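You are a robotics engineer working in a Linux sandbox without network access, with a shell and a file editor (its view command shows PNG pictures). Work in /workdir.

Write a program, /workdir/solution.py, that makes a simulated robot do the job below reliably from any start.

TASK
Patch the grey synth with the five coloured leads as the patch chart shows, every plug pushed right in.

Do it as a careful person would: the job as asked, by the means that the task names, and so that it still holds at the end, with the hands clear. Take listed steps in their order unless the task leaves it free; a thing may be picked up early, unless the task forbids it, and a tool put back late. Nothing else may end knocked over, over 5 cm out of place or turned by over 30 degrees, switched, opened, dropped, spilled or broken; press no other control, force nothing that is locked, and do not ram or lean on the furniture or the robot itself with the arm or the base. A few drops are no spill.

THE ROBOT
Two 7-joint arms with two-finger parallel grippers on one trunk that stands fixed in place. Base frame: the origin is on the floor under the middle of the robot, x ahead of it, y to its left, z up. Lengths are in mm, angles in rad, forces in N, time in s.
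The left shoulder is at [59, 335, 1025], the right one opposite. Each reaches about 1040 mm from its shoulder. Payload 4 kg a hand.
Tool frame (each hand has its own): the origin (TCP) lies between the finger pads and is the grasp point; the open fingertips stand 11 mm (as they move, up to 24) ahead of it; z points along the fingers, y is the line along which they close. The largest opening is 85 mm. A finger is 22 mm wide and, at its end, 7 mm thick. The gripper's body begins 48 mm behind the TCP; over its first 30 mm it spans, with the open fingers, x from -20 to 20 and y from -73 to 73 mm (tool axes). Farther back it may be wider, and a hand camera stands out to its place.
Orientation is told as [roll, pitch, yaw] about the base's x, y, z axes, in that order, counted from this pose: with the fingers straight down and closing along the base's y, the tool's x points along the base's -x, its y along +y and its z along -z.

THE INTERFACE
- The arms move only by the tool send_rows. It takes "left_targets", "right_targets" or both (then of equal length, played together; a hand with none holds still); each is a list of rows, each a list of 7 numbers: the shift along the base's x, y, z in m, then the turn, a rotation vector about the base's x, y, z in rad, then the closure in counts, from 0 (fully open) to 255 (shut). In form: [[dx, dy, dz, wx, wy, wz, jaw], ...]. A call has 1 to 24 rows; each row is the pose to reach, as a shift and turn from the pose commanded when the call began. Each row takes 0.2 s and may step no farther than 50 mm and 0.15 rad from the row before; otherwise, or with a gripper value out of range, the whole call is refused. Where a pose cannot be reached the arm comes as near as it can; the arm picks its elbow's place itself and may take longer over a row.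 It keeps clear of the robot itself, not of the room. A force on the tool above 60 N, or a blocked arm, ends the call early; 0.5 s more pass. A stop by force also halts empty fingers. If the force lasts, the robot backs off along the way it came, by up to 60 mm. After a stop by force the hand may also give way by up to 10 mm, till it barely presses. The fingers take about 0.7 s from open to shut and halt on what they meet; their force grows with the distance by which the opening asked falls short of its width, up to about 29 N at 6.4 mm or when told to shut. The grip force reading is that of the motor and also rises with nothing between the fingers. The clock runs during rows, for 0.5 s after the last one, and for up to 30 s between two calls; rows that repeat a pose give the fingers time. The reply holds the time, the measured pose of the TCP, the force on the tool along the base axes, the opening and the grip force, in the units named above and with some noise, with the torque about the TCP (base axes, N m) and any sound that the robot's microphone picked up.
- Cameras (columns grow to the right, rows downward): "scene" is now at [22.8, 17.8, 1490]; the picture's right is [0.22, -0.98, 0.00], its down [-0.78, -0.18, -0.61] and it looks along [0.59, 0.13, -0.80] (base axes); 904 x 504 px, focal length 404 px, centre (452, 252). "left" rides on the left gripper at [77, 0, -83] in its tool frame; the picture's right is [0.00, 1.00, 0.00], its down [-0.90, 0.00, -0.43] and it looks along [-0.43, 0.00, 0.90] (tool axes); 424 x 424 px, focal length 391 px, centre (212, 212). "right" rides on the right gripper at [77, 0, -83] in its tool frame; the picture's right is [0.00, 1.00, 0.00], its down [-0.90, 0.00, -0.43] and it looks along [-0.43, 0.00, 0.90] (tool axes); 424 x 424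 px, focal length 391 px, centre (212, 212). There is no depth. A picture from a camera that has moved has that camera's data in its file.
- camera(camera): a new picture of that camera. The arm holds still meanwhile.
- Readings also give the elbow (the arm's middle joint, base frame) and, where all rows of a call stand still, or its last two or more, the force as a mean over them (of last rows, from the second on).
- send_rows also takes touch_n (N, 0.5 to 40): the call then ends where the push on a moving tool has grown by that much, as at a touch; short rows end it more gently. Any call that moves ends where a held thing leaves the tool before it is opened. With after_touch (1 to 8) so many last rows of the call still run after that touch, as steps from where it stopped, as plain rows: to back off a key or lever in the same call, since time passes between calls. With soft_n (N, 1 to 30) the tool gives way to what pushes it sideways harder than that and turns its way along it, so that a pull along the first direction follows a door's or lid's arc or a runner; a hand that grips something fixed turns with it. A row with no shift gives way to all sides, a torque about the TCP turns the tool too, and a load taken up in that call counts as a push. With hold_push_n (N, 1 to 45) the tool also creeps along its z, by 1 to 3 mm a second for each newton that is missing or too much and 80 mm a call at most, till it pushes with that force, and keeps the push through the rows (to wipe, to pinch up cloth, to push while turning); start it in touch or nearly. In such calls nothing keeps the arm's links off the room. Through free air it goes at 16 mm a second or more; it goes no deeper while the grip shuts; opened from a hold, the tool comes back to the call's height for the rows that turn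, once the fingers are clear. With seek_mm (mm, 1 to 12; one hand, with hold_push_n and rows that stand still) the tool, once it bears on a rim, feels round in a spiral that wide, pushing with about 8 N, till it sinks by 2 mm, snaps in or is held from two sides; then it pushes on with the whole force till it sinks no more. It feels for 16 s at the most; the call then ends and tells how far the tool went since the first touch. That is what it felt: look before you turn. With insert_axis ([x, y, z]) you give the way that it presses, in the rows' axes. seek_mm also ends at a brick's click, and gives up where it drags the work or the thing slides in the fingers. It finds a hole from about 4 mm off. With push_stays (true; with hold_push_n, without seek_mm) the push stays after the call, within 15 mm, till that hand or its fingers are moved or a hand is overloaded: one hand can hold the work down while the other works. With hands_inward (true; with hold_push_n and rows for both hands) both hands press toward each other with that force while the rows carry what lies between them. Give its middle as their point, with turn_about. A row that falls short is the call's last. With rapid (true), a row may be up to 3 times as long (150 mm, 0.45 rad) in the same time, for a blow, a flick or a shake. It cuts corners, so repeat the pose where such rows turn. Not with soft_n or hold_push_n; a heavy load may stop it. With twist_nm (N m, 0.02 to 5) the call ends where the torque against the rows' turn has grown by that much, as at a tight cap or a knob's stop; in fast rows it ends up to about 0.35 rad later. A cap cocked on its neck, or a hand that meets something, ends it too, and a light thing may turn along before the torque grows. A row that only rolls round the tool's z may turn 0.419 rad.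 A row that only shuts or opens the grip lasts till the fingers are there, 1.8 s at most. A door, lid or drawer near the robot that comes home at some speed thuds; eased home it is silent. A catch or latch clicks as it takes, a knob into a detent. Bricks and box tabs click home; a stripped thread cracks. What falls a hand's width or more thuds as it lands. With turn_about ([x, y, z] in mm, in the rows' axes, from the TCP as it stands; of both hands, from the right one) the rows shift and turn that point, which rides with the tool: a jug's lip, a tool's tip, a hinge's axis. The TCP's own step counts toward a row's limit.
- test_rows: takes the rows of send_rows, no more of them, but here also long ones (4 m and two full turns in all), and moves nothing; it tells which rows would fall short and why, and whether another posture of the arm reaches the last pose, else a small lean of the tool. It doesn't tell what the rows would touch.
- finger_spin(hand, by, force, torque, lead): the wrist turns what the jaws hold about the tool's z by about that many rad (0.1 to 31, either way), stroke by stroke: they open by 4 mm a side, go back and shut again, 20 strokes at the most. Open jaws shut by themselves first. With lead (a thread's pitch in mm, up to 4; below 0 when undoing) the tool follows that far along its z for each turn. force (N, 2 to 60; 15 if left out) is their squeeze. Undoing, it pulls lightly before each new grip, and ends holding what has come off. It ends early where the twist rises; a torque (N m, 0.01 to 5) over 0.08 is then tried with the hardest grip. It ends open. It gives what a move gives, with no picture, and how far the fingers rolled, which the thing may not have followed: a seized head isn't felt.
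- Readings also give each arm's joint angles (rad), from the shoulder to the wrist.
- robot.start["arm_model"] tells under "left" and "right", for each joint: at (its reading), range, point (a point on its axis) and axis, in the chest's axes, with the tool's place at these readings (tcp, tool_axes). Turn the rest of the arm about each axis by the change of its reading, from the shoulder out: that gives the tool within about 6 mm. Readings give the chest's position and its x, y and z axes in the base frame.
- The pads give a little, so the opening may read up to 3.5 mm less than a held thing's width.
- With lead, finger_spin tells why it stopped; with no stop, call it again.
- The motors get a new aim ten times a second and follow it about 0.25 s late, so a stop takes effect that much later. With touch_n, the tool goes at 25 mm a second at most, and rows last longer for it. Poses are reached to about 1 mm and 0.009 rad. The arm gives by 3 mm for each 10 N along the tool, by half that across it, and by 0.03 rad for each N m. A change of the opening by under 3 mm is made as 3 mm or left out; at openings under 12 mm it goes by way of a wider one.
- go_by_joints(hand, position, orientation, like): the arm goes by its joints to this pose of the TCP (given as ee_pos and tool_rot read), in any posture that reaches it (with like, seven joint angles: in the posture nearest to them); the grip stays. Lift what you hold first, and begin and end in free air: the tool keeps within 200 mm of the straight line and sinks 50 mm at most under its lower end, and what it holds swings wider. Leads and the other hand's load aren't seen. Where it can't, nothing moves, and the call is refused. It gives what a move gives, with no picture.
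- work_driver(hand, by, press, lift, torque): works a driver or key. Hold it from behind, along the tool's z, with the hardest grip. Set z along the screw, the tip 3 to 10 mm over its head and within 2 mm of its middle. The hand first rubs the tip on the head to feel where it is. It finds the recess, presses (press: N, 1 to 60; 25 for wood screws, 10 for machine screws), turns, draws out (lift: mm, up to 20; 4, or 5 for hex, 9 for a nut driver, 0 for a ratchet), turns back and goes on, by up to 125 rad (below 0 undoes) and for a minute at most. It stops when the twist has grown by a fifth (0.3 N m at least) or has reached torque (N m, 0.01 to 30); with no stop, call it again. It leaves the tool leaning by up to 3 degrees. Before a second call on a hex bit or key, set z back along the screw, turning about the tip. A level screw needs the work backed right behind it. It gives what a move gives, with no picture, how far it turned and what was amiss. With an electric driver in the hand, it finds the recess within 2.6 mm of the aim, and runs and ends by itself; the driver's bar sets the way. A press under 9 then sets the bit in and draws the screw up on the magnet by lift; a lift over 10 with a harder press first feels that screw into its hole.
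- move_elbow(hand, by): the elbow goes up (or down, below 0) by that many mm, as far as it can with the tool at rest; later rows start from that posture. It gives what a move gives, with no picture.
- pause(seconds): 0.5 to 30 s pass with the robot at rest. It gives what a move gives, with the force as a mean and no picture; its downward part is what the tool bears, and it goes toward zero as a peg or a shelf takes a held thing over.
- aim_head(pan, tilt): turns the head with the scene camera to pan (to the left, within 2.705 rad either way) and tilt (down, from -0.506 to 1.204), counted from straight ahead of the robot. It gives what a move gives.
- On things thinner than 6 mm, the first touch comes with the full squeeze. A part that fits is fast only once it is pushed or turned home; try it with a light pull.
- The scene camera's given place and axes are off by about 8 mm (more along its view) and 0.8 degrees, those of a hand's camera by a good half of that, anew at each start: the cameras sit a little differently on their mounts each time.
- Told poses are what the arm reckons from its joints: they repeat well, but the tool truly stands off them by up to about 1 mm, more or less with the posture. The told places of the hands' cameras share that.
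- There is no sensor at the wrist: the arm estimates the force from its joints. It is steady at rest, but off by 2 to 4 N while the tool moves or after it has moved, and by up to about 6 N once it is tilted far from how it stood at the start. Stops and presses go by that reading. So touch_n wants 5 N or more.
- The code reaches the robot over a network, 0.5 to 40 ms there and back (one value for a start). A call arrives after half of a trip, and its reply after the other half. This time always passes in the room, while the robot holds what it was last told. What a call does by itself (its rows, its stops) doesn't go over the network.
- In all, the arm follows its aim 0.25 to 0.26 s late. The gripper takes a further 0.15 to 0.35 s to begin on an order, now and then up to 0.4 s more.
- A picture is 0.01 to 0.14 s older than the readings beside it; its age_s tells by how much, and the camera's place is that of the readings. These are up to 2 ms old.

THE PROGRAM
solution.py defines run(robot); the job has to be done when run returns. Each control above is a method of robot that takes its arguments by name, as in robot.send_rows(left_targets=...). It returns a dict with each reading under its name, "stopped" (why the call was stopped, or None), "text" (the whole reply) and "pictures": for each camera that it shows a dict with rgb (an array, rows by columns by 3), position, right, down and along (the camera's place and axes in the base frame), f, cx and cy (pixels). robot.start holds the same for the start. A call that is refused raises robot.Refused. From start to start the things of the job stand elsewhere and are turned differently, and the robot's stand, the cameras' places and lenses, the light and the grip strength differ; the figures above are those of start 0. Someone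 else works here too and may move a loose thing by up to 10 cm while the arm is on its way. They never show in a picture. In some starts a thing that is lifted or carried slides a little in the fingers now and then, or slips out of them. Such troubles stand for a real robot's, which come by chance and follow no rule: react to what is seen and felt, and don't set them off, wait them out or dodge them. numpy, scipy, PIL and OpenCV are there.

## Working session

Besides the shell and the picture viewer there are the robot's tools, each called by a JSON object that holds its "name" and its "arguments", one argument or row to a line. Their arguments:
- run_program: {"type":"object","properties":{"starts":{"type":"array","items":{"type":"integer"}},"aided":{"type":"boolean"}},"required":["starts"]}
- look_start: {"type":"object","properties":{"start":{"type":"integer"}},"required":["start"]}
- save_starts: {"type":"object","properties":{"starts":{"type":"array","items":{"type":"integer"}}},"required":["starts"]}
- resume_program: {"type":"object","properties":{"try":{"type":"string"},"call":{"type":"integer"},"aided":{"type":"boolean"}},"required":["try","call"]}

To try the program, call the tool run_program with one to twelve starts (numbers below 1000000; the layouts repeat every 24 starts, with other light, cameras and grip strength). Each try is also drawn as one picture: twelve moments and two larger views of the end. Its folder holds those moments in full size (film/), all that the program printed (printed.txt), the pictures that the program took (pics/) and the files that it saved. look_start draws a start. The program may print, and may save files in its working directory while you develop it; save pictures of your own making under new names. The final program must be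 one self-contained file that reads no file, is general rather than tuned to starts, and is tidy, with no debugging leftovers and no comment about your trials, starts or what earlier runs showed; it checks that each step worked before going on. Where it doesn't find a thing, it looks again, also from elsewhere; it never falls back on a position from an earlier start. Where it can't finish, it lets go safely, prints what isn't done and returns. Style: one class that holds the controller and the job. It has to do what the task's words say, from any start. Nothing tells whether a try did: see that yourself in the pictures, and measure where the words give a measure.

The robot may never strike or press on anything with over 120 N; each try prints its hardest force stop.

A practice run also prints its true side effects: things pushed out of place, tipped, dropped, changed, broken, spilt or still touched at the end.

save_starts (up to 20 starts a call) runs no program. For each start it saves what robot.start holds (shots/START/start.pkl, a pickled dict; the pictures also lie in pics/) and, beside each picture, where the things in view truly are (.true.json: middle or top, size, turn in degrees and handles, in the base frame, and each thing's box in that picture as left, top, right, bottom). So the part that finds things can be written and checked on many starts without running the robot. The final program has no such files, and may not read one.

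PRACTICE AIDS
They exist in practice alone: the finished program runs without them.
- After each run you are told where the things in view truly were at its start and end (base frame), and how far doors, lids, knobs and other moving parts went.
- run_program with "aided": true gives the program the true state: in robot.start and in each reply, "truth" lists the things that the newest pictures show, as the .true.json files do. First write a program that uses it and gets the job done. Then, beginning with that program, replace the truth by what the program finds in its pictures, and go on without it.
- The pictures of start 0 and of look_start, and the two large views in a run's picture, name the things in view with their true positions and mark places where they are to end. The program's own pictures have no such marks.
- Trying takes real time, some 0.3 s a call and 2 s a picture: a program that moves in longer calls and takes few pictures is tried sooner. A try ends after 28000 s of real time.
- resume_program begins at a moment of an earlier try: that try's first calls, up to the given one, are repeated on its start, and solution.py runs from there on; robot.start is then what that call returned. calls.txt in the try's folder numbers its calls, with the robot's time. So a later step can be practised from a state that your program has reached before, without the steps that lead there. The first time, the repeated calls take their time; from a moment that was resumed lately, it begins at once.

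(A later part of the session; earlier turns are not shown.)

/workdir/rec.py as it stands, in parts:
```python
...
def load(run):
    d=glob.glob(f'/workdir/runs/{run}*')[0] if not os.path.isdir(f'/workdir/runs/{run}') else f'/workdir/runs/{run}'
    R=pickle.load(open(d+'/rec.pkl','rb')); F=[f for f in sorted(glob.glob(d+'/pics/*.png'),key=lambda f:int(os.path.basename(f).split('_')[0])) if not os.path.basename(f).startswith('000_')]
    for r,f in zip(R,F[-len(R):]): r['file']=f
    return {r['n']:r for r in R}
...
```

```bash
cd /workdir && for s in 13; do echo "#### $s"; grep -v -E "standoff|push|down|true in|heard: snap" runs/010_start$s/log.txt | cut -c1-170; done
```

```text
#### 13
[18] panel [710.   129.75  -0.19] [-1.18 -4.49 -1.02 -0.01  0.01 -0.01] 45 wall 476.7526691037978 edge 397.999978429067 {'red': (0, 9), 'yellow': (4, 7), 'green': (5, 10)
[24] loose R(-111, 132, 33) R(-76, 108, 33) Y(88, 63, 0) Y(130, 62, 0) G(-265, 84, 23) G(-226, 68, 22) B(263, -45, -10) B(305, -39, -10) W(41, 132, 37) W(8, 159, 42)
[24] plan cost 2.59
[24] == red 0 (-111, 132, 33) room 35.39700642968204
[26] close (-111, 131, 33) 1.0 room 35.313864424054955
[33] shut 12.0
[37] front [ 13.3 -19.5] [0.2 0.3] width 12.0 panel [ 0.38 -0.11 -0.02]
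[43]  probe 0 0 [ 5.21 -0.   -0.41] [-3.2 -0.3  1.3]
[54] loose R(-56, 68, -38) Y(88, 63, 0) Y(130, 62, 0) G(-265, 84, 23) G(-226, 68, 23) B(262, -44, -11) B(304, -39, -11) W(41, 132, 37) W(8, 160, 42)
[54] plan cost 2.5
[54] == red 9 (-56, 68, -38) room 53.17461580131882
   [55] stopped in row 10 (left hand): the arm was blocked (upper arm on something outside); the commanded pose is now the measured one ['the left upper arm leant on some
[55]    NOT ARRIVED [653.75 197.5  950.    -0.85   0.     0.35] [648.11 173.69 963.96  -0.78   0.01   0.36] [-0.33  0.76 -0.7   1.66  0.49  0.59  0.25] [331.0, 429.0, 133
[56] close (-56, 69, -39) 0.99 room 53.122696473598616
[63] shut 12.0
[67] front [ 14.2 -18.7] [0.5 0.5] width 12.0 panel [-0.17  0.19 -0.  ]
[73]  probe 0 0 [ 6.46  0.29 -0.14] [-2.8 -0.5  0.5]
[84] loose Y(89, 64, 0) Y(130, 63, 0) G(-265, 85, 23) G(-226, 68, 23) B(263, -44, -11) B(305, -39, -11) W(41, 132, 37) W(9, 160, 41)
[84] plan cost 2.48
[84] == white 13 (41, 132, 37) room 36.13007436990404
[86] close (40, 132, 38) 0.95 room 36.74431033602826
[92] shut 11.5
[96] front [ 11.6 -19.3] [-0.4 -0.3] width 11.5 panel [-0.09  0.13 -0.02]
[102]  probe 0 0 [ 4.97  0.19 -0.17] [-3.8  1.  -1.4]
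[113] loose Y(89, 63, 0) Y(131, 62, 1) G(-265, 84, 23) G(-226, 68, 22) B(263, -45, -11) B(305, -39, -10) W(7, 151, 77)
[113] plan cost 2.42
[113] == yellow 7 (89, 63, 0) room 27.679563947422054
[115] close (89, 63, 0) 1.0 room 34.744586901668434
[120] shut 12.0
[124] front [ 13.3 -19.5] [0.2 0.2] width 12.0 panel [ 0.08 -0.12  0.01]
[130]  probe 0 0 [ 4.94  0.27 -0.2 ] [-4.6  1.1  2.2]
[141] loose Y(77, 67, -55) G(-265, 85, 23) G(-226, 68, 22) B(263, -45, -11) B(305, -39, -9) W(-47, 143, 84)
[141] plan cost 2.0
[141] == green 10 (-226, 68, 22) room 37.37087383283458
[143] close (-226, 68, 23) 0.99 room 11.688836436994107
[143] drag plan 0.29 pinch (-197, 134, 26) to (-131, 234, 31) plug to (-168, 173, 31)
[145] drag plan 0.18 pinch (-210, 107, 23) to (-132, 123, 67) plug to (-170, 107, 67)
[152] pinch 2.5
[165] loose Y(76, 67, -56) G(-173, 100, 56) G(-215, 121, 52) B(263, -45, -10) B(305, -39, -10) W(-48, 143, 84)
[165] plan cost 1.98
[165] == green 10 (-173, 100, 56) room 35.4371673568912
[167] close (-173, 100, 56) 0.99 room 35.16184360195068
[174] shut 12.0
[178] front [ 13.7 -18.9] [-0.5  0. ] width 12.0 panel [-0.11  0.24  0.01]
[184]  probe 0 0 [ 5.17  0.37 -0.42] [-5.9  1.5  1.1]
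[195] loose Y(76, 67, -56) G(-168, 128, 80) B(263, -45, -11) B(305, -39, -10) W(-47, 143, 84)
[195] plan cost 1.71
[195] == yellow 4 (76, 67, -56) room 26.730812619857055
[197] close (76, 67, -56) 1.0 room 39.53334473220279
[204] shut 12.0
[208] front [ 13.5 -19.7] [0.3 0.5] width 12.0 panel [ 0.13 -0.29  0.  ]
[212]  probe 0 0 [ 4.66  0.11 -0.21] [-3.2  2.1  1.1]
[223] loose G(-168, 129, 81) B(263, -44, -11) B(305, -39, -11) W(-48, 143, 84)
[223] plan cost 1.62
[223] == blue 3 (263, -44, -11) room 34.37398567280062
[225] close (262, -43, -8) 1.0 room 9.41583736228354
[225] drag plan 0.23 pinch (253, 8, -11) to (185, 107, -31) plug to (212, 62, -31)
[227] drag plan 0.19 pinch (255, -2, -11) to (210, 64, -29) plug to (230, 28, -29)
   [229]  ['left hand out of reach, approached as far as the arm can: row 3 (row 3: joint 4 at its end (1 is at the shoulder); short by 11.0 mm and 0.07 rad)']
[229]    NOT ARRIVED [ 665.11 -121.25  774.3    -0.38    0.      0.  ] [ 654.9  -117.    844.6    -0.38   -0.01    0.07] [ 0.65  1.37  0.14  0.05 -0.13  1.66 -0.27] [392.
[229] pinch None
   [230]  ['left hand out of reach, approached as far as the arm can: row 2 (row 2: joint 4 at its end (1 is at the shoulder); short by 10.0 mm and 0.0 rad)']
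[230]    NOT ARRIVED [ 653.7  -116.37  920.     -0.38    0.      0.07] [ 651.8  -114.8   874.     -0.38   -0.      0.07] [ 0.65  1.34  0.24  0.03 -0.23  1.7  -0.27] [389.
   [231]  ['left hand out of reach, approached as far as the arm can: row 2 (row 2: joint 4 at its end (1 is at the shoulder); short by 10.0 mm and 0.0 rad)']
[231]    NOT ARRIVED [ 651.8  -114.8   920.     -0.38    0.      0.07] [ 651.1  -113.7   886.8    -0.37   -0.      0.08] [ 0.65  1.32  0.28  0.04 -0.26  1.71 -0.27] [387.
   [232]  ['left hand out of reach, approached as far as the arm can: row 3 (row 3: joint 4 at its end (1 is at the shoulder); short by 17.0 mm and 0.0 rad)']
[232]    NOT ARRIVED [ 651.1  -113.7   920.     -0.37    0.      0.08] [ 649.5  -112.5   902.8    -0.38   -0.01    0.09] [ 0.65  1.29  0.36  0.03 -0.35  1.73 -0.26] [385.
[238] loose G(-168, 129, 81) B(263, -44, -11) B(304, -39, -10) W(-48, 143, 84)
[238] plan cost 2.54
[238] == white 6 (-48, 143, 84) room 3.950693441228949
[240] close (-48, 143, 84) 0.9 room 4.6869517872246655
[246] loose G(-168, 129, 81) B(263, -44, -11) B(305, -39, -10) W(-48, 143, 84)
[246] plan cost 3.13
[246] == blue 3 (263, -44, -11) room 34.140802641991606
[248] close (262, -43, -9) 0.99 room 9.286110145913945
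[248] drag plan 0.23 pinch (253, 8, -12) to (185, 107, -31) plug to (212, 62, -31)
[250] drag plan 0.19 pinch (255, -2, -11) to (210, 64, -29) plug to (231, 28, -29)
   [252]  ['left hand out of reach, approached as far as the arm can: row 3 (row 3: the arm is stretched; short by 13.0 mm and 0.087 rad)']
[252]    NOT ARRIVED [ 665.01 -121.48  774.3    -0.38    0.      0.  ] [ 653.   -116.4   845.6    -0.38    0.      0.08] [ 0.68  1.28  0.25  0.26 -0.22  1.53 -0.24] [377.
[252] pinch None
   [253]  ['left hand out of reach, approached as far as the arm can: row 3 (row 3: joint 4 at its end (1 is at the shoulder); short by 10.0 mm and 0.0 rad)']
[253]    NOT ARRIVED [ 651.51 -115.85  920.     -0.38    0.      0.08] [ 650.3  -115.2   892.6    -0.38    0.      0.09] [ 0.66  1.31  0.27  0.02 -0.25  1.72 -0.27] [386.
   [254]  ['left hand out of reach, approached as far as the arm can: row 3 (row 3: joint 4 at its end (1 is at the shoulder); short by 8.0 mm and 0.0 rad)']
[254]    NOT ARRIVED [ 650.3  -115.2   920.     -0.38    0.      0.09] [ 648.   -114.1   911.9    -0.38    0.      0.09] [ 0.66  1.28  0.37  0.03 -0.34  1.74 -0.26] [382.
[261] loose G(-167, 129, 80) B(263, -45, -11) B(305, -39, -11) W(-48, 143, 84)
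[261] plan cost 3.55
[261] == white 6 (-48, 143, 84) room 3.950693441228949
[263] close (-48, 143, 84) 0.91 room 4.477141281771295
[269] loose G(-168, 129, 81) B(263, -45, -11) B(305, -39, -10) W(-48, 143, 84)
[269] plan cost 4.29
[269] == white 6 (-48, 143, 84) room 3.950693441228949
[271] close (-48, 143, 84) 0.91 room 4.588878468161245
[277] loose G(-168, 129, 81) B(263, -45, -11) B(305, -39, -10) W(-48, 143, 84)
[277] plan cost 5.03
[277] == white 6 (-48, 143, 84) room 3.950693441228949
[279] close (-48, 143, 84) 0.9 room 4.476380172396126
[285] loose G(-168, 129, 81) B(263, -44, -10) B(305, -38, -10) W(-48, 143, 84)
[285] plan cost 6.14
[285] == blue 3 (263, -44, -10) room 34.2354008616922
[287] close (262, -43, -8) 1.0 room 8.213910988685122
[287] drag plan 0.23 pinch (253, 8, -11) to (185, 107, -31) plug to (212, 62, -31)
[289] drag plan 0.19 pinch (255, -2, -10) to (210, 64, -29) plug to (231, 28, -29)
   [291]  ['left hand out of reach, approached as far as the arm can: row 3 (row 3: the arm is stretched; short by 13.0 mm and 0.087 rad)']
[291]    NOT ARRIVED [ 665.01 -121.47  774.3    -0.36    0.      0.  ] [ 653.1  -116.4   846.     -0.36    0.      0.08] [ 0.65  1.31 -0.08  0.21  0.1   1.55 -0.3 ] [387.
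[291] pinch None
   [292]  ['left hand out of reach, approached as far as the arm can: row 3 (row 3: joint 4 at its end (1 is at the shoulder); short by 10.0 mm and 0.0 rad)']
[292]    NOT ARRIVED [ 651.73 -115.88  920.     -0.36    0.      0.08] [ 650.7  -114.2   892.1    -0.36   -0.      0.09] [ 0.65  1.31 -0.05  0.04  0.07  1.71 -0.29] [386.
   [293]  ['left hand out of reach, approached as far as the arm can: row 3 (row 3: joint 4 at its end (1 is at the shoulder); short by 15.0 mm and 0.0 rad)']
[293]    NOT ARRIVED [ 650.7  -114.2   920.     -0.36    0.      0.09] [ 649.   -113.6   905.5    -0.36   -0.      0.09] [ 0.65  1.29 -0.02  0.04  0.04  1.72 -0.29] [385.
[300] loose G(-168, 129, 81) B(263, -44, -11) B(305, -39, -10) W(-48, 143, 84)
[300] plan cost 5.77
[300] == white 6 (-48, 143, 84) room 3.950693441228949
[302] close (-48, 143, 84) 0.9 room 4.252121987995387
[308] loose G(-168, 129, 81) B(263, -45, -11) B(305, -39, -10) W(-48, 143, 84)
[308] plan cost 6.52
[308] == white 6 (-48, 143, 84) room 4.0231772739190115
[310] close (-48, 143, 84) 0.91 room 4.588878468161245
[310] drag plan 0.73 pinch (33, 153, 79) to (150, 178, 79) plug to (70, 163, 79)
[312] drag plan 0.66 pinch (33, 153, 76) to (133, 88, 112) plug to (57, 118, 112)
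[319] pinch 2.8
[332] loose G(-168, 129, 81) B(263, -44, -11) B(304, -38, -11) W(56, 120, 92)
[332] plan cost 1.76
[332] == white 6 (56, 120, 92) room 35.785907776452916
[334] close (56, 120, 92) 0.94 room 42.32009253539817
[339] shut 11.5
[343] front [ 14.8 -18.3] [-3.3 -0.5] width 12.0 panel [-0.25  0.14 -0.  ]
[355] loose G(-167, 129, 80) B(263, -45, -11) B(305, -39, -10) W(54, 120, 91)
[355] plan cost 2.5
[355] == white 6 (54, 120, 91) room 34.11378360977832
[357] close (54, 120, 91) 0.93 room 41.00324739673635
[363] shut 11.5
[367] front [ 14.8 -18.4] [-2.6  0. ] width 11.5 panel [0.27 0.08 0.02]
[373] end 582.7 real 522.0448460578918 elbow 429.0 6
```

```bash
cd /workdir && cat lay.py | head -40; python3 - <<'E'
import pickle,numpy as np
np.set_printoptions(precision=3,suppress=True,linewidth=200)
s=pickle.load(open('shots/0/start.pkl','rb'))
print([k for k in s])
import json
print(json.dumps(s['arm_model']['left'],default=str))
print(s['text'][:1500])
E
```

```text
import pickle,json,glob,numpy as np,cv2
exec(open('syn.py').read())
for s in range(24):
    st=pickle.load(open(f'shots/{s}/start.pkl','rb'))
    T={}
    for f in glob.glob(f'shots/{s}/pics/*.true.json'):
        for t in json.load(open(f))['things']: T[(t['name'],tuple(t['centre']))]=t
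    sy=[t for t in T.values() if t['name']=='patch synth']
    if sy:
        sy=sy[0]; yaw=np.radians((sy['yaw']+180)%180-90); n=np.array([np.cos(yaw),np.sin(yaw)]); O=np.array(sy['centre'][:2])-48*n
    else:
        c={k:np.array(v) for k,v in st['pictures']['scene'].items()}; O,yaw,_=find_synth(c); O=O[:2]; n=np.array([np.cos(yaw),np.sin(yaw)])
    u=np.array([n[1],-n[0]])
    o=f"{s:2d} O{O.round().astype(int)} {np.degrees(yaw):3.0f} L{np.round(st['left_ee_pos']).astype(int)} "
    for c in ('green','red','white','yellow','blue'):
        P=[t for t in T.values() if t['name']==c+' plug']
        if P:
            m=np.mean([p['centre'][:2] for p in P],0)-O
            o+=f" {c[0].upper()}({m@u:4.0f},{-m@n:4.0f},{((P[0]['yaw']+90-np.degrees(yaw))+90)%180-90:3.0f})"
    print(o)
['stopped', 'text', 'time_s', 'left_ee_pos', 'left_tool_rot', 'left_wrist_force', 'left_torque', 'left_grip_width', 'left_gripper_force', 'left_joint angles', 'left_elbow', 'right_ee_pos', 'right_tool_rot', 'right_wrist_force', 'right_torque', 'right_grip_width', 'right_gripper_force', 'right_joint angles', 'right_elbow', 'chest position', 'chest axes', 'head pan, tilt', 'pictures', 'arm_model']
{"at": [-0.13771, 0.30456, -0.3817, 1.5694, 0.11676, 1.28945, 2.88084], "range": [[-3.05433, 3.05433], [-2.19911, 2.19911], [-3.05433, 3.05433], [0.03491, 2.53073], [-3.05433, 3.05433], [-2.04204, 2.04204], [-3.05433, 3.05433]], "point": [[60.0, 330.0, -128.4], [59.3, 335.3, 0.0], [120.9, 350.3, 200.7], [181.9, 352.8, 402.1], [374.0, 295.1, 345.1], [472.3, 268.7, 315.8], [472.4, 268.5, 148.3]], "axis": [[0.0, 0.0, -1.0], [-0.1373, 0.9905, 0.0], [0.297, 0.0412, 0.954], [0.2246, 0.968, -0.1117], [0.9285, -0.2474, -0.2769], [0.2575, 0.9663, 0.0003], [0.0008, 0.0, -1.0]], "slides": [false, false, false, false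, false, false, false], "tcp": [472.6, 268.5, 6.3], "tool_axes": [[-1.0, -0.0003, -0.0008], [-0.0003, 1.0, 0.0], [0.0008, 0.0, -1.0]]}
time_s: 0.0
left_ee_pos: [472.3, 268.6, 1031.1]
left_tool_rot: [0.0, 0.0, 0.0]
left_wrist_force: [0.0, 0.0, 0.0]
left_torque: [0.0, 0.0, 0.0]
left_grip_width: 85.3
left_gripper_force: 0.1
left_joint angles: [-0.138, 0.304, -0.382, 1.569, 0.117, 1.29, 2.882]
left_elbow: [182.0, 352.9, 1427.1]
right_ee_pos: [372.6, -49.6, 1117.9]
right_tool_rot: [0.002, 0.0, 0.0]
right_wrist_force: [0.0, 0.0, 0.0]
right_torque: [0.0, 0.0, 0.0]
right_grip_width: 85.3
right_gripper_force: 0.2
right_joint angles: [0.7, 0.253, -0.038, 1.332, 0.009, 1.555, 2.405]
right_elbow: [144.0, -266.0, 1432.0]
chest position: [0.1, -0.0, 1024.8]
chest axes: [[1.0, 0.0004, 0.0], [-0.0004, 1.0, 0.0], [0.0, 0.0, 1.0]]
head pan, tilt: [0.222, 0.92]
```

```bash
cd /workdir && python3 - <<'E'
import rec,numpy as np
np.set_printoptions(precision=2,suppress=True,linewidth=200)
R=rec.load('010_start1')
for n,r in R.items():
    s=r['state']; print(n,np.round(s['left_ee_pos']),np.array(s['left_tool_rot']),np.array(s['left_joint angles']),np.round(s['left_elbow']))
E
```

```text
6 [ 360.  341. 1120.] [ 0.   -0.    3.14] [-0.18 -0.03 -0.13  1.65 -0.01  1.52  0.05] [  47.  333. 1445.]
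8 [530. 119. 957.] [-0.    0.78  2.96] [ 0.51  0.29 -0.09  2.21  1.88  0.33 -2.18] [ 168.  276. 1428.]
10 [589. 189. 832.] [0.   0.77 3.06] [ 0.1   0.7  -0.38  2.22  2.47  0.66 -2.63] [ 330.  309. 1347.]
12 [577. 121. 832.] [ 0.    0.79 -2.72] [ 0.53  0.8  -0.33  1.89  1.56  0.93 -2.46] [ 322.  185. 1321.]
14 [572. 117. 832.] [-0.    0.78  2.56] [-0.18  0.8  -0.65  2.19  2.85  0.5  -2.38] [ 351.  391. 1322.]
16 [563.  49. 831.] [-0.    0.78  3.06] [ 0.42  0.78 -0.47  2.04  2.02  0.8  -2.44] [ 330.  217. 1327.]
18 [ 646.  210. 1052.] [0.   1.05 3.13] [ 0.04  0.31 -0.4   2.07  2.12  0.49 -2.28] [ 187.  332. 1426.]
20 [594. 303. 989.] [ 0.01  0.52 -3.14] [-0.55  0.41 -0.84  1.84  0.71  0.6  -0.68] [ 194.  421. 1413.]
22 [535. 120. 990.] [-0.01  0.52 -3.14] [ 0.04  0.38 -0.73  1.84  0.88  0.78 -1.26] [ 212.  331. 1417.]
24 [533. -72. 990.] [ 0.    0.52 -3.14] [ 0.52  0.65 -0.66  1.39  0.96  1.1  -1.44] [ 283.  209. 1361.]
26 [545. 114. 846.] [0.01 0.35 2.62] [-0.16  0.74 -0.84  1.87  1.04  0.58 -0.77] [ 337.  381. 1337.]
34 [576.  97. 756.] [0.   0.26 2.62] [-0.03  0.97 -0.72  1.7   1.1   0.61 -0.76] [ 404.  346. 1267.]
37 [570.  -7. 842.] [0.   0.61 2.98] [ 0.47  0.74 -0.41  1.8   1.49  0.57 -1.84] [ 314.  207. 1337.]
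50 [534. -72. 990.] [0.   0.52 3.14] [ 0.51  0.66 -0.68  1.39  0.97  1.11 -1.44] [ 286.  211. 1359.]
52 [535. 120. 990.] [-0.    0.52 -3.14] [ 0.01  0.39 -0.76  1.83  0.89  0.79 -1.26] [ 215.  336. 1416.]
54 [595. 304. 989.] [-0.    0.52 -3.14] [-0.56  0.41 -0.85  1.84  0.73  0.6  -0.69] [ 195.  423. 1412.]
56 [573.  91. 846.] [ 0.    0.35 -2.52] [ 0.43  0.76 -0.3   1.53  0.72  0.9  -1.74] [ 323.  214. 1332.]
64 [602. 113. 756.] [ 0.    0.27 -2.51] [ 0.35  0.93 -0.28  1.48  0.71  0.76 -1.66] [ 378.  221. 1278.]
67 [574.  13. 842.] [-0.    0.61  2.98] [ 0.62  0.69 -0.13  1.84  1.41  0.39 -1.82] [ 280.  181. 1351.]
80 [534. -71. 989.] [ 0.    0.52 -3.14] [ 0.58  0.62 -0.54  1.4   0.88  1.05 -1.4 ] [ 267.  202. 1368.]
82 [534. 120. 989.] [-0.    0.52  3.14] [ 0.14  0.35 -0.57  1.84  0.79  0.73 -1.18] [ 199.  317. 1422.]
84 [595. 303. 990.] [-0.    0.52  3.14] [-0.44  0.36 -0.67  1.84  0.58  0.56 -0.56] [ 188.  397. 1420.]
86 [550. 225. 846.] [0.01 0.35 2.99] [-0.12  0.58 -0.47  1.98  0.8   0.39 -0.8 ] [ 284.  363. 1379.]
94 [587. 218. 757.] [0.01 0.26 2.98] [-0.05  0.83 -0.41  1.8   0.85  0.41 -0.79] [ 368.  353. 1310.]
97 [594. 144. 842.] [-0.    0.61  2.97] [ 0.78  0.65  0.51  2.04  1.02 -0.16 -1.34] [ 247.  156. 1359.]
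110 [595. 303. 989.] [0.   0.52 3.14] [-0.53  0.39 -0.8   1.84  0.68  0.58 -0.65] [ 193.  415. 1415.]
112 [534. 121. 990.] [ 0.    0.52 -3.13] [ 0.06  0.37 -0.69  1.84  0.85  0.75 -1.24] [ 207.  329. 1419.]
114 [534. -72. 990.] [-0.    0.52 -3.14] [ 0.55  0.65 -0.62  1.39  0.93  1.09 -1.43] [ 278.  206. 1363.]
116 [534.  50. 845.] [ 0.    0.35 -3.1 ] [ 0.28  0.72 -0.59  1.74  0.99  0.75 -1.49] [ 327.  260. 1343.]
122 [571.  52. 756.] [ 0.    0.26 -3.08] [ 0.26  0.94 -0.54  1.59  0.99  0.71 -1.41] [ 389.  249. 1274.]
125 [606. 219. 841.] [0.   0.61 2.98] [-0.14  0.67 -0.51  2.06  2.04  0.34 -1.97] [ 313.  373. 1358.]
132 [534. -72. 990.] [0.   0.52 3.14] [ 0.52  0.66 -0.66  1.39  0.96  1.1  -1.44] [ 283.  209. 1361.]
134 [534. 121. 989.] [-0.01  0.52  3.14] [ 0.05  0.38 -0.71  1.84  0.87  0.77 -1.25] [ 211.  330. 1418.]
136 [595. 303. 990.] [-0.    0.52  3.14] [-0.54  0.41 -0.82  1.83  0.7   0.61 -0.67] [ 195.  419. 1413.]
138 [577. 224. 846.] [ 0.01  0.35 -2.39] [ 0.21  0.66 -0.26  1.72  0.73  0.76 -1.7 ] [ 313.  281. 1357.]
146 [603. 249. 756.] [ 0.    0.26 -2.38] [ 0.12  0.86 -0.25  1.64  0.72  0.64 -1.61] [ 377.  299. 1300.]
149 [610. 237. 842.] [-0.01  0.62  2.97] [ 0.63  0.67  0.66  2.09  1.15 -0.39 -1.29] [ 277.  179. 1352.]
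162 [595. 304. 989.] [-0.01  0.52  3.14] [ 0.85  0.42  1.08  1.88  2.4  -0.63 -2.53] [ 183.  202. 1406.]
164 [534. 120. 990.] [-0.01  0.52  3.14] [ 1.52  0.69  1.52  1.88  2.28 -0.8  -2.85] [  85.   59. 1346.]
166 [533. -61. 989.] [0.   0.52 3.13] [ 1.48  1.4   2.14  1.48  1.66 -1.63 -3.06] [ 113.  -82. 1091.]
168 [533. -81. 846.] [0.   0.35 3.07] [ 1.43  1.55  1.94  1.47  1.52 -1.59 -3.04] [ 132.  -85. 1029.]
175 [609. -55. 945.] [-0.    0.38  0.73] [ 0.48  1.26  1.24  0.05  1.53 -1.99 -1.31] [ 421.  152. 1147.]
177 [608. -55. 946.] [-0.    0.38  0.72] [ 0.48  1.26  1.24  0.04  1.53 -1.99 -1.3 ] [ 422.  153. 1147.]
179 [608. -53. 945.] [-0.01  0.38  0.69] [ 0.47  1.26  1.24  0.03  1.52 -2.   -1.28] [ 423.  155. 1146.]
```

```bash
cd /workdir && head -c 1500 runs/010_start1/calls.txt; cat > t_ik.py <<'E'
import rec,numpy as np,pickle,sys
from scipy.spatial.transform import Rotation as Ro
np.set_printoptions(precision=2,suppress=True,linewidth=200)
st=pickle.load(open('shots/1/start.pkl','rb')); M=st['arm_model']['left']
at,P,A=np.array(M['at']),np.array(M['point']),np.array(M['axis']); A=A/np.linalg.norm(A,axis=1)[:,None]
C=np.array(st['chest position']); CA=np.array(st['chest axes'])
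def fk(q):
    R,t=CA.T.copy(),C.copy(); ps,ax=[],[]
    for k in range(7):
        ps.append(R@P[k]+t); ax.append(R@A[k])
        r=Ro.from_rotvec(ax[-1]*(q[k]-at[k])).as_matrix()
        R=r@R; t=r@(t-ps[-1])+ps[-1]
    return np.array(ps),np.array(ax),R@M['tcp']+t,R@np.array(M['tool_axes']).T
def follow(q,p1,R1,n=40,lam=1e-3,W=np.ones(7)):
    _,_,p0,R0=fk(q); rv=Ro.from_matrix(R1@R0.T).as_rotvec()
    for k in range(1,n+1):
        p=p0+(p1-p0)*k/n; R=Ro.from_rotvec(rv*k/n).as_matrix()@R0
        for _ in range(2):
            ps,ax,pp,RR=fk(q)
            J=np.c_[np.cross(ax,pp-ps)/1000,ax].T*W
            e=np.r_[(p-pp)/1000,Ro.from_matrix(R@RR.T).as_rotvec()]
            q=q+W*(J.T@np.linalg.solve(J@J.T+lam**2*np.eye(6),e))
    return q
if __name__=='__main__':
  R=rec.load('010_start1'); K=list(R)
  for a,b in zip(K,K[1:]):
    s,e=R[a]['state'],R[b]['state']
    q=np.array(s['left_joint angles']); ps,ax,p,Rm=fk(q)
    R1=Ro.from_euler('xyz',e['left_tool_rot']).as_matrix()*[-1,1,-1]
    q1=follow(q,np.array(e['left_ee_pos']),R1)
    print(a,b,'fk err',p-s['left_ee_pos'],ps[3]-s['left_elbow'],'| pred-true',q1-e['left_joint angles'],fk(q1)[0][3]-e['left_elbow'])
E
python3 t_ik.py
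```

```text
1 1.6 s send_rows
2 6.1 s send_rows
3 7.6 s send_rows
4 8.9 s send_rows
5 10.0 s aim_head
6 10.1 s camera
7 15.0 s send_rows
8 15.0 s camera
9 17.2 s send_rows
10 17.2 s camera
11 19.4 s send_rows
12 19.4 s camera
13 22.2 s send_rows
14 22.3 s camera
15 24.4 s send_rows
16 24.4 s camera
17 27.4 s send_rows
18 27.4 s camera
19 31.0 s send_rows
20 31.1 s camera
21 33.2 s send_rows
22 33.3 s camera
23 35.4 s send_rows
24 35.5 s camera
25 39.2 s send_rows
26 39.2 s camera
27 41.3 s send_rows
28 43.4 s send_rows
29 44.3 s send_rows
30 45.3 s send_rows
31 47.0 s send_rows
32 48.3 s send_rows
33 49.3 s send_rows
34 49.3 s camera
35 53.4 s send_rows
36 58.5 s send_rows
37 58.5 s camera
38 60.6 s send_rows
39 63.4 s send_rows
40 65.0 s send_rows
41 65.9 s send_rows
42 66.8 s send_rows
43 68.8 s send_rows
44 70.7 s send_rows
45 71.8 s send_rows
46 73.4 s send_rows
47 74.3 s send_rows
48 76.4 s send_rows
49 78.6 s send_rows
50 78.6 s camera
51 80.8 s send_rows
52 80.8 s camera
53 83.0 s send_rows
54 83.0 s camera
55 86.8 s send_rows
56 86.9 s camera
57 89.1 s send_rows
58 91.2 s send_rows
59 92.2 s send_rows
60 93.1 s send_rows
61 94.8 s send_rows
62 96.2 s send_rows
63 97.1 s send_rows
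64 97.1 s camera
65 101.2 s send_rows
66 106.4 s send_rows
67 106.4 s camera
68 108.5 s send_rows
69 110.5 s send_rows
70 112.0 s send_rows
71 112.9 s send_rows
72 113.8 s send_rows
73 115.8 s send_rows
74 117.7 s send_rows
75 118.8 s send_rows
76 120.2 s send_rows
77 121.1 s send_rows
78 122.8 s send_ro6 8 fk err [-0.05 -0.43 -0.18] [-0.46 -0.03  0.4 ] | pred-true [ 0.03 -0.    0.04  0.    0.01 -0.01 -0.01] [-2.56 -3.73  0.15]
8 10 fk err [0.05 0.42 0.46] [-0.65 -0.    0.16] | pred-true [ 0.07 -0.02  0.1   0.    0.06 -0.04 -0.08] [ -7.36 -17.11   4.3 ]
10 12 fk err [-0.81 -0.52 -0.3 ] [ 0.05  0.35 -0.19] | pred-true [ 0. -0.  0. -0. -0. -0.  0.] [-1.29 -1.18 -0.33]
12 14 fk err [-0.25  0.34 -0.04] [-0.72 -0.39 -0.45] | pred-true [ 0.06 -0.04  0.1   0.    0.12 -0.02 -0.16] [ -6.34 -20.75  10.07]
14 16 fk err [-0.12 -0.84  0.15] [ 0.68 -0.15 -0.06] | pred-true [-0.03  0.01 -0.04 -0.   -0.01  0.03  0.02] [ 5.87  5.72 -3.26]
16 18 fk err [ 0.02 -0.35  0.24] [ 0.11 -0.07 -0.16] | pred-true [ 0.01 -0.    0.01 -0.    0.   -0.   -0.01] [-0.07 -1.71 -0.03]
18 20 fk err [-0.5  -0.69  0.35] [ 0.04 -0.61 -0.07] | pred-true [ 0.06 -0.03  0.09  0.   -0.07 -0.03  0.06] [ -2.7  -12.76   4.03]
20 22 fk err [-0.66 -0.33 -0.24] [0.39 0.12 0.2 ] | pred-true [-0.    0.   -0.01 -0.    0.    0.   -0.  ] [ 1.31  1.16 -0.39]
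22 24 fk err [-0.83  0.02 -0.1 ] [0.18 0.51 0.05] | pred-true [-0.01  0.   -0.01 -0.    0.01  0.   -0.  ] [ 1.35  0.53 -0.92]
24 26 fk err [-0.23  0.14  0.86] [-0.61  0.14  0.24] | pred-true [ 0.   -0.    0.01 -0.   -0.01 -0.    0.01] [-0.22 -0.72  0.79]
26 34 fk err [-0.68 -0.16  0.53] [-0.05  0.51  0.44] | pred-true [-0.    0.   -0.   -0.   -0.    0.01  0.  ] [ 0.53  1.09 -1.11]
34 37 fk err [ 0.13 -0.58  0.09] [ 0.07  0.18 -0.39] | pred-true [ 0.01 -0.    0.01 -0.   -0.01 -0.01  0.  ] [-1.88 -1.63  0.8 ]
37 50 fk err [-0.04 -0.04  0.45] [-0.37  0.31  0.35] | pred-true [ 0.03 -0.01  0.05 -0.   -0.04 -0.02  0.02] [-6.69 -4.04  3.1 ]
50 52 fk err [0.22 0.52 0.07] [ 0.24 -0.12 -0.08] | pred-true [ 0.01 -0.    0.02 -0.   -0.01 -0.    0.01] [-1.25 -1.94  0.38]
52 54 fk err [0.13 0.45 0.64] [-0.43 -0.1   0.04] | pred-true [-0.    0.   -0.01 -0.    0.01  0.   -0.01] [0.51 0.7  0.2 ]
54 56 fk err [0.17 0.07 0.45] [-0.12 -0.58  0.72] | pred-true [-0.09  0.03 -0.16 -0.    0.13  0.06 -0.08] [18.13 22.19 -8.55]
56 64 fk err [0.24 1.02 0.18] [ 0.32  0.21 -0.15] | pred-true [-0.01  0.   -0.02 -0.    0.02  0.01 -0.01] [ 1.63  2.52 -1.35]
64 67 fk err [0.26 0.89 0.26] [-0.18 -0.02 -0.15] | pred-true [ 0.05 -0.01  0.07  0.   -0.04 -0.04  0.02] [-8.3  -9.43  1.06]
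67 80 fk err [ 0.41  0.58 -0.3 ] [ 0.06 -0.16 -0.1 ] | pred-true [ 0.06 -0.02  0.11  0.   -0.07 -0.04  0.04] [-13.73  -7.98   4.94]
80 82 fk err [ 0.25  0.74 -0.27] [-0.2  -0.27  0.06] | pred-true [-0.  0. -0. -0.  0.  0. -0.] [ 0.4  -0.18 -0.6 ]
82 84 fk err [-0.24  0.93 -0.27] [-0.24 -0.32 -0.38] | pred-true [ 0.   -0.    0.01 -0.   -0.   -0.   -0.  ] [ 0.55 -0.23 -0.07]
84 86 fk err [-0.47  0.18 -0.35] [ 0.64  0.57 -0.24] | pred-true [ 0.  0. -0. -0.  0. -0. -0.] [ 0.61 -0.04  0.18]
86 94 fk err [-0.04  0.89  0.04] [0.44 0.2  0.27] | pred-true [ 0. -0.  0. -0. -0. -0.  0.] [ 0.18 -0.79  0.72]
94 97 fk err [-0.33 -1.    0.01] [ 0.32 -0.37  0.54] | pred-true [-0.04 -0.01 -0.06 -0.   -0.12  0.03  0.14] [ 4.43 10.75  3.1 ]
97 110 fk err [-0.19 -0.82  0.08] [ 0.   -0.41 -0.02] | pred-true [ 0.09 -0.03  0.13  0.   -0.11 -0.03  0.09] [ -4.5  -17.53   4.78]
110 112 fk err [ 0.26 -0.46  0.72] [-0.71  0.12  0.1 ] | pred-true [-0.01  0.   -0.01 -0.    0.    0.   -0.  ] [ 1.51  0.7  -0.61]
112 114 fk err [-0.24  0.1  -0.11] [ 0.34 -0.37 -0.18] | pred-true [-0.01  0.   -0.01 -0.    0.01  0.01 -0.  ] [ 1.92  0.41 -1.33]
114 116 fk err [-0.53 -0.02 -0.26] [ 0.03 -0.55 -0.46] | pred-true [ 0.01 -0.    0.02 -0.   -0.01 -0.01  0.01] [-1.93 -2.5   0.66]
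116 122 fk err [-1.12 -0.81  0.16] [-0.3  -0.41 -0.23] | pred-true [-0.01  0.   -0.01 -0.    0.01  0.01 -0.01] [ 1.26  1.49 -1.16]
122 125 fk err [-0.03  0.82 -0.03] [-0.12  0.02  0.18] | pred-true [ 0.05 -0.02  0.08  0.    0.06 -0.05 -0.08] [ -3.67 -14.48   4.64]
125 132 fk err [-0.54 -0.13 -0.52] [ 0.62 -0.38 -0.07] | pred-true [-0.  0. -0.  0.  0.  0. -0.] [-0.21  0.32 -0.5 ]
132 134 fk err [ 0.01 -0.21 -0.07] [-0.43  0.01 -0.46] | pred-true [-0.01  0.   -0.01 -0.    0.    0.   -0.  ] [ 0.58  0.89 -0.68]
134 136 fk err [-0.32  0.62 -0.06] [-0.6  -0.1  -0.23] | pred-true [ 0.01 -0.01  0.02 -0.   -0.01 -0.01  0.01] [-0.61 -2.73  1.21]
136 138 fk err [-0.45  0.22  0.01] [-0.21  0.28  0.4 ] | pred-true [-0.09  0.02 -0.14 -0.    0.1   0.05 -0.08] [ 9.69 20.79 -4.81]
138 146 fk err [ 0.08 -0.4   0.03] [-0.13 -0.57  0.33] | pred-true [-0.01  0.   -0.01 -0.    0.01  0.01 -0.01] [ 0.16  2.46 -0.45]
146 149 fk err [ 0.2  -0.98  0.65] [-0.89  0.11  0.52] | pred-true [-0.01 -0.   -0.01 -0.   -0.    0.01  0.  ] [-0.28  2.39  1.32]
149 162 fk err [-0.18 -0.44  0.14] [-0.73  0.36  0.69] | pred-true [ 0.02  0.01  0.04  0.   -0.03 -0.02  0.03] [ 1.57 -6.07 -2.05]
162 164 fk err [-0.2   0.32 -0.24] [0.56 0.23 0.45] | pred-true [-0.05 -0.14 -0.19  0.    0.24  0.13 -0.21] [ 6.61 49.09 34.98]
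164 166 fk err [ 0.32 -0.23 -0.18] [ 0.17 -0.02 -0.21] | pred-true [ 0.1  -0.46 -0.66  0.    0.61  0.59 -0.23] [-44.83  68.01 176.11]
166 168 fk err [0.27 0.73 0.13] [ 0.6  -0.28 -0.1 ] | pred-true [-0.  0.  0. -0. -0. -0. -0.] [ 0.73  0.69 -1.17]
168 175 fk err [0.26 0.16 0.19] [ 0.52  0.66 -0.69] | pred-true [ 0.04  0.01  0.42  0.08 -0.39 -0.03  0.04] [ -5.88 -14.51  -3.64]
175 177 fk err [ 0.48 -0.07 -0.67] [ 0.06 -0.46  0.08] | pred-true [ 0.01 -0.    0.    0.01  0.   -0.    0.01] [-1.86 -2.54  0.88]
177 179 fk err [ 0.48  0.01 -0.27] [-0.4  -0.28 -0.12] | pred-true [ 0.01 -0.    0.11  0.01 -0.11 -0.    0.  ] [-0.53 -1.09 -0.18]
```

```bash
cd /workdir && python3 rec.py 010_start8 1 1 6 && cp v/a.png v/b.png && python3 rec.py 010_start13 3 1 143 225 240 
```

```text
(no output)
```

View /workdir/v/b.png

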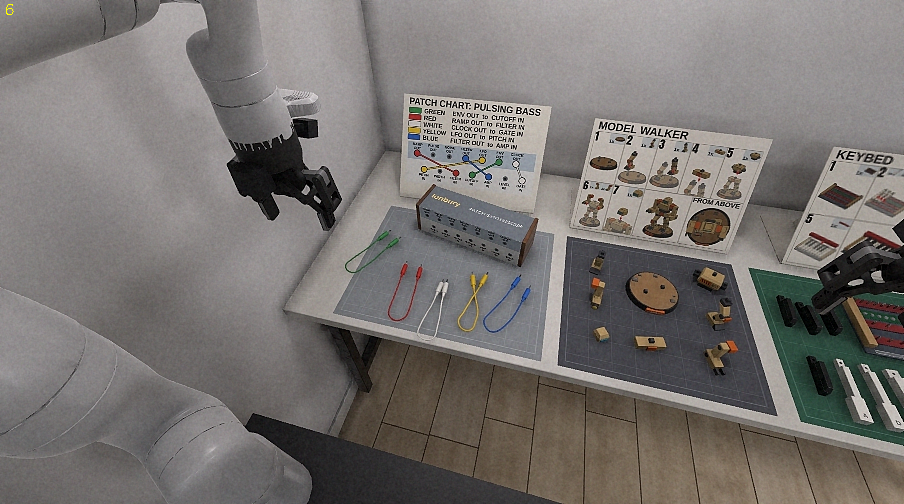

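View /workdir/v/a.png

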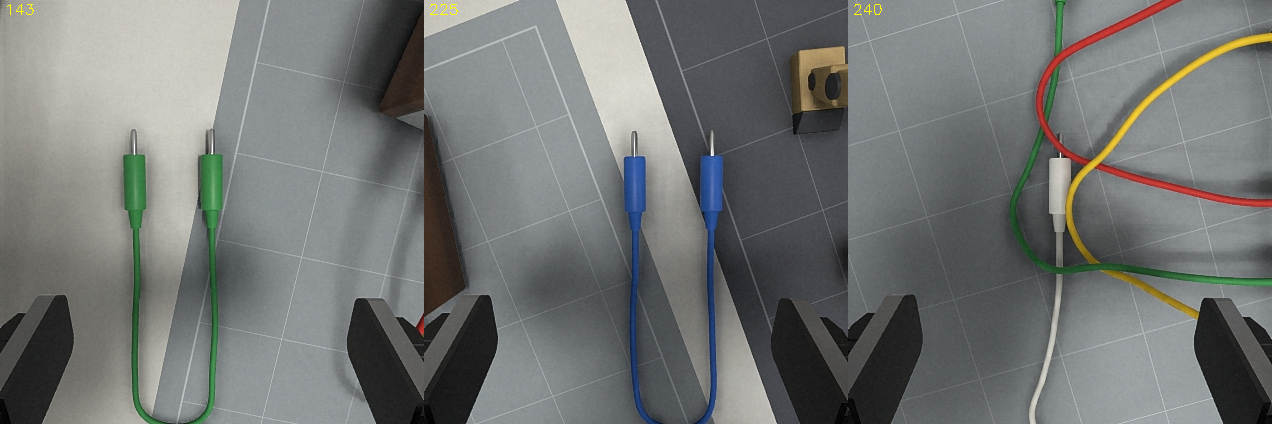

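```bash
cd /workdir && grep -h -E "true in|front|==" runs/010_start1/log.txt runs/010_start13/log.txt runs/010_start0/log.txt runs/010_start8/log.txt| grep -B3 front | grep -v '^--' | cut -c1-110 | head -70; cat t_hand.py
```

```text
[24] == white 13 (23, 93, -20) room 27.32550466947081
[34]    true in hand [ 3.11 -0.25 21.65] -120.0 90
[37]    true in hand [ 2.99  0.53 22.09] -99.0 110
[37] front [ 13.9 -18.8] [-1.4 -0.1] width 12.0 panel [ 0.08  0.42 -0.01]
[54] == white 6 (-5, 71, 45) room 53.547130052345715
[64]    true in hand [ 1.96  0.58 21.5 ] -53.0 90
[67]    true in hand [ 2.34  1.09 21.66] -101.0 110
[67] front [ 11.8 -19.8] [-0.1  0.3] width 12.0 panel [-0.19 -0.07 -0.  ]
[84] == red 9 (-101, 102, 0) room 37.07398491882615
[94]    true in hand [ 2.79 -0.06 22.26] -99.0 90
[97]    true in hand [ 3.39  0.19 22.12] -99.0 110
[97] front [ 13.2 -19.2] [ 0.1 -0.3] width 12.0 panel [-0.25  0.2   0.01]
[114] == yellow 7 (65, 91, 12) room 31.43906417115316
[122]    true in hand [ 2.87  0.73 21.77] -86.0 90
[125]    true in hand [ 2.98  0.51 21.8 ] -99.0 110
[125] front [ 12.6 -20.1] [0.8 1.9] width 12.0 panel [ 0.35 -0.43  0.  ]
[136] == red 0 (-140, 94, 52) room 84.05978227932071
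[146]    true in hand [ 2.29  0.82 21.79] -46.0 90
[149]    true in hand [ 2.33 -0.04 22.11] -104.0 111
[149] front [ 13.2 -19.6] [-0.2  0. ] width 12.0 panel [-0.18  0.36 -0.01]
[24] == red 0 (-111, 132, 33) room 35.39700642968204
[34]    true in hand [ 1.32 -0.81 21.17] -67.0 90
[37]    true in hand [ 1.56 -0.2  21.41] -101.0 110
[37] front [ 13.3 -19.5] [0.2 0.3] width 12.0 panel [ 0.38 -0.11 -0.02]
[54] == red 9 (-56, 68, -38) room 53.17461580131882
[64]    true in hand [ 2.12  0.55 22.37] -140.0 90
[67]    true in hand [ 2.17 -0.27 22.43] -86.0 110
[67] front [ 14.2 -18.7] [0.5 0.5] width 12.0 panel [-0.17  0.19 -0.  ]
[84] == white 13 (41, 132, 37) room 36.13007436990404
[93]    true in hand [ 2.12 -0.56 21.6 ] -62.0 90
[96]    true in hand [ 1.97 -0.61 22.01] -104.0 110
[96] front [ 11.6 -19.3] [-0.4 -0.3] width 11.5 panel [-0.09  0.13 -0.02]
[113] == yellow 7 (89, 63, 0) room 27.679563947422054
[121]    true in hand [ 2.78 -0.33 22.16] -100.0 90
[124]    true in hand [ 1.93  0.05 21.58] -100.0 110
[124] front [ 13.3 -19.5] [0.2 0.2] width 12.0 panel [ 0.08 -0.12  0.01]
[165] == green 10 (-173, 100, 56) room 35.4371673568912
[175]    true in hand [ 3.36  0.02 22.13] -45.0 90
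[178]    true in hand [ 2.88 -0.3  22.53] -100.0 110
[178] front [ 13.7 -18.9] [-0.5  0. ] width 12.0 panel [-0.11  0.24  0.01]
[195] == yellow 4 (76, 67, -56) room 26.730812619857055
[205]    true in hand [ 1.73 -0.33 21.61] -157.0 90
[208]    true in hand [ 2.09 -0.37 22.03] -100.0 109
[208] front [ 13.5 -19.7] [0.3 0.5] width 12.0 panel [ 0.13 -0.29  0.  ]
[332] == white 6 (56, 120, 92) room 35.785907776452916
[340]    true in hand [ 3.14 -0.19 22.03] -8.0 90
[343]    true in hand [ 2.99 -0.15 21.89] -109.0 110
[343] front [ 14.8 -18.3] [-3.3 -0.5] width 12.0 panel [-0.25  0.14 -0.  ]
[355] == white 6 (54, 120, 91) room 34.11378360977832
[364]    true in hand [ 2.08  0.   22.18] -10.0 90
[367]    true in hand [ 2.22 -0.36 22.64] -110.0 110
[367] front [ 14.8 -18.4] [-2.6  0. ] width 11.5 panel [0.27 0.08 0.02]
[24] == yellow 7 (16, 116, -3) room 35.5
[34]    true in hand [ 2.75 -0.43 22.17] -90.0 90
[37]    true in hand [ 2.42 -0.07 22.34] -88.0 110
[37] front [ 13.4 -19. ] [0.2 0.4] width 12.0 panel [-0.33 -0.13 -0.01]
[160] == green 10 (-292, -30, -11) room 37.118561554447076
[168]    true in hand [ 2.52  0.2  22.  ] -99.0 90
[173]    true in hand [ 2.4  -0.22 22.43] -87.0 110
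[173] front [ 12.9 -19. ] [0.6 0.7] width 12.0 panel [ 0.26 -0.02 -0.02]
[190] == yellow 4 (49, 107, -66) room 41.04356214248739
[199]    true in hand [ 2.11  0.08 21.97] -153.0 90
[202]    true in hand [ 1.75 -0.18 22.47] -88.0 110
[202] front [ 13.4 -18.9] [-0.3 -0.1] width 12.0 panel [0.01 0.26 0.02]
[219] == blue 11 (132, 75, -32) room 34.59832904609348
[227]    true in hand [ 2.2   0.33 21.89] -119.0 90
[230]    true in hand [ 2.51 -0.31 22.12] -88.0 111
[230] front [ 13.3 -19.1] [0.  0.4] width 12.0 panel [ 0.17 -0.11  0.  ]
[248] == white 13 (-39, 71, -19) room 31.69351357159113
[257]    true in hand [ 2.16 -0.03 22.13] -105.0 90
import numpy as np,cv2,rec,sys
from solution import *
R=rec.load(sys.argv[1]); tiles=[]
for n in map(int,sys.argv[2:]):
    p,v=rec.patcher(R[n]); place,axes=v.tool
    A,S=np.meshgrid(np.arange(36,-42,-.2),np.arange(-10,10.01,.2),indexing='ij')
    ax=np.array([np.cos(TILT),0,np.sin(TILT)]); c=np.array([2.6,0,22.])
    P=place+(c+A[...,None]*ax+S[...,None]*[0,1,0])@axes.T
    im=np.clip(cv2.remap(v.rgb,p.project(v,P).astype(np.float32),None,1)*1.4,0,255).astype(np.uint8)
    for a in (27,13,-17,-27): im[int((36-a)*5),:12]=(255,0,255)
    im[:15,50]=(255,0,255)
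    tiles.append(im)
cv2.imwrite('v/a.png',np.hstack(tiles)[...,::-1])
```

```bash
cd /workdir && python3 rec.py 010_start1 2 1 122 125 && cp v/a.png v/b.png && python3 rec.py 010_start13 2 1 340 343 && python3 -c "
import cv2,numpy as np
cv2.imwrite('v/a.png',np.hstack([cv2.imread('v/b.png'),cv2.imread('v/a.png')]))"
```

```text
(no output)
```

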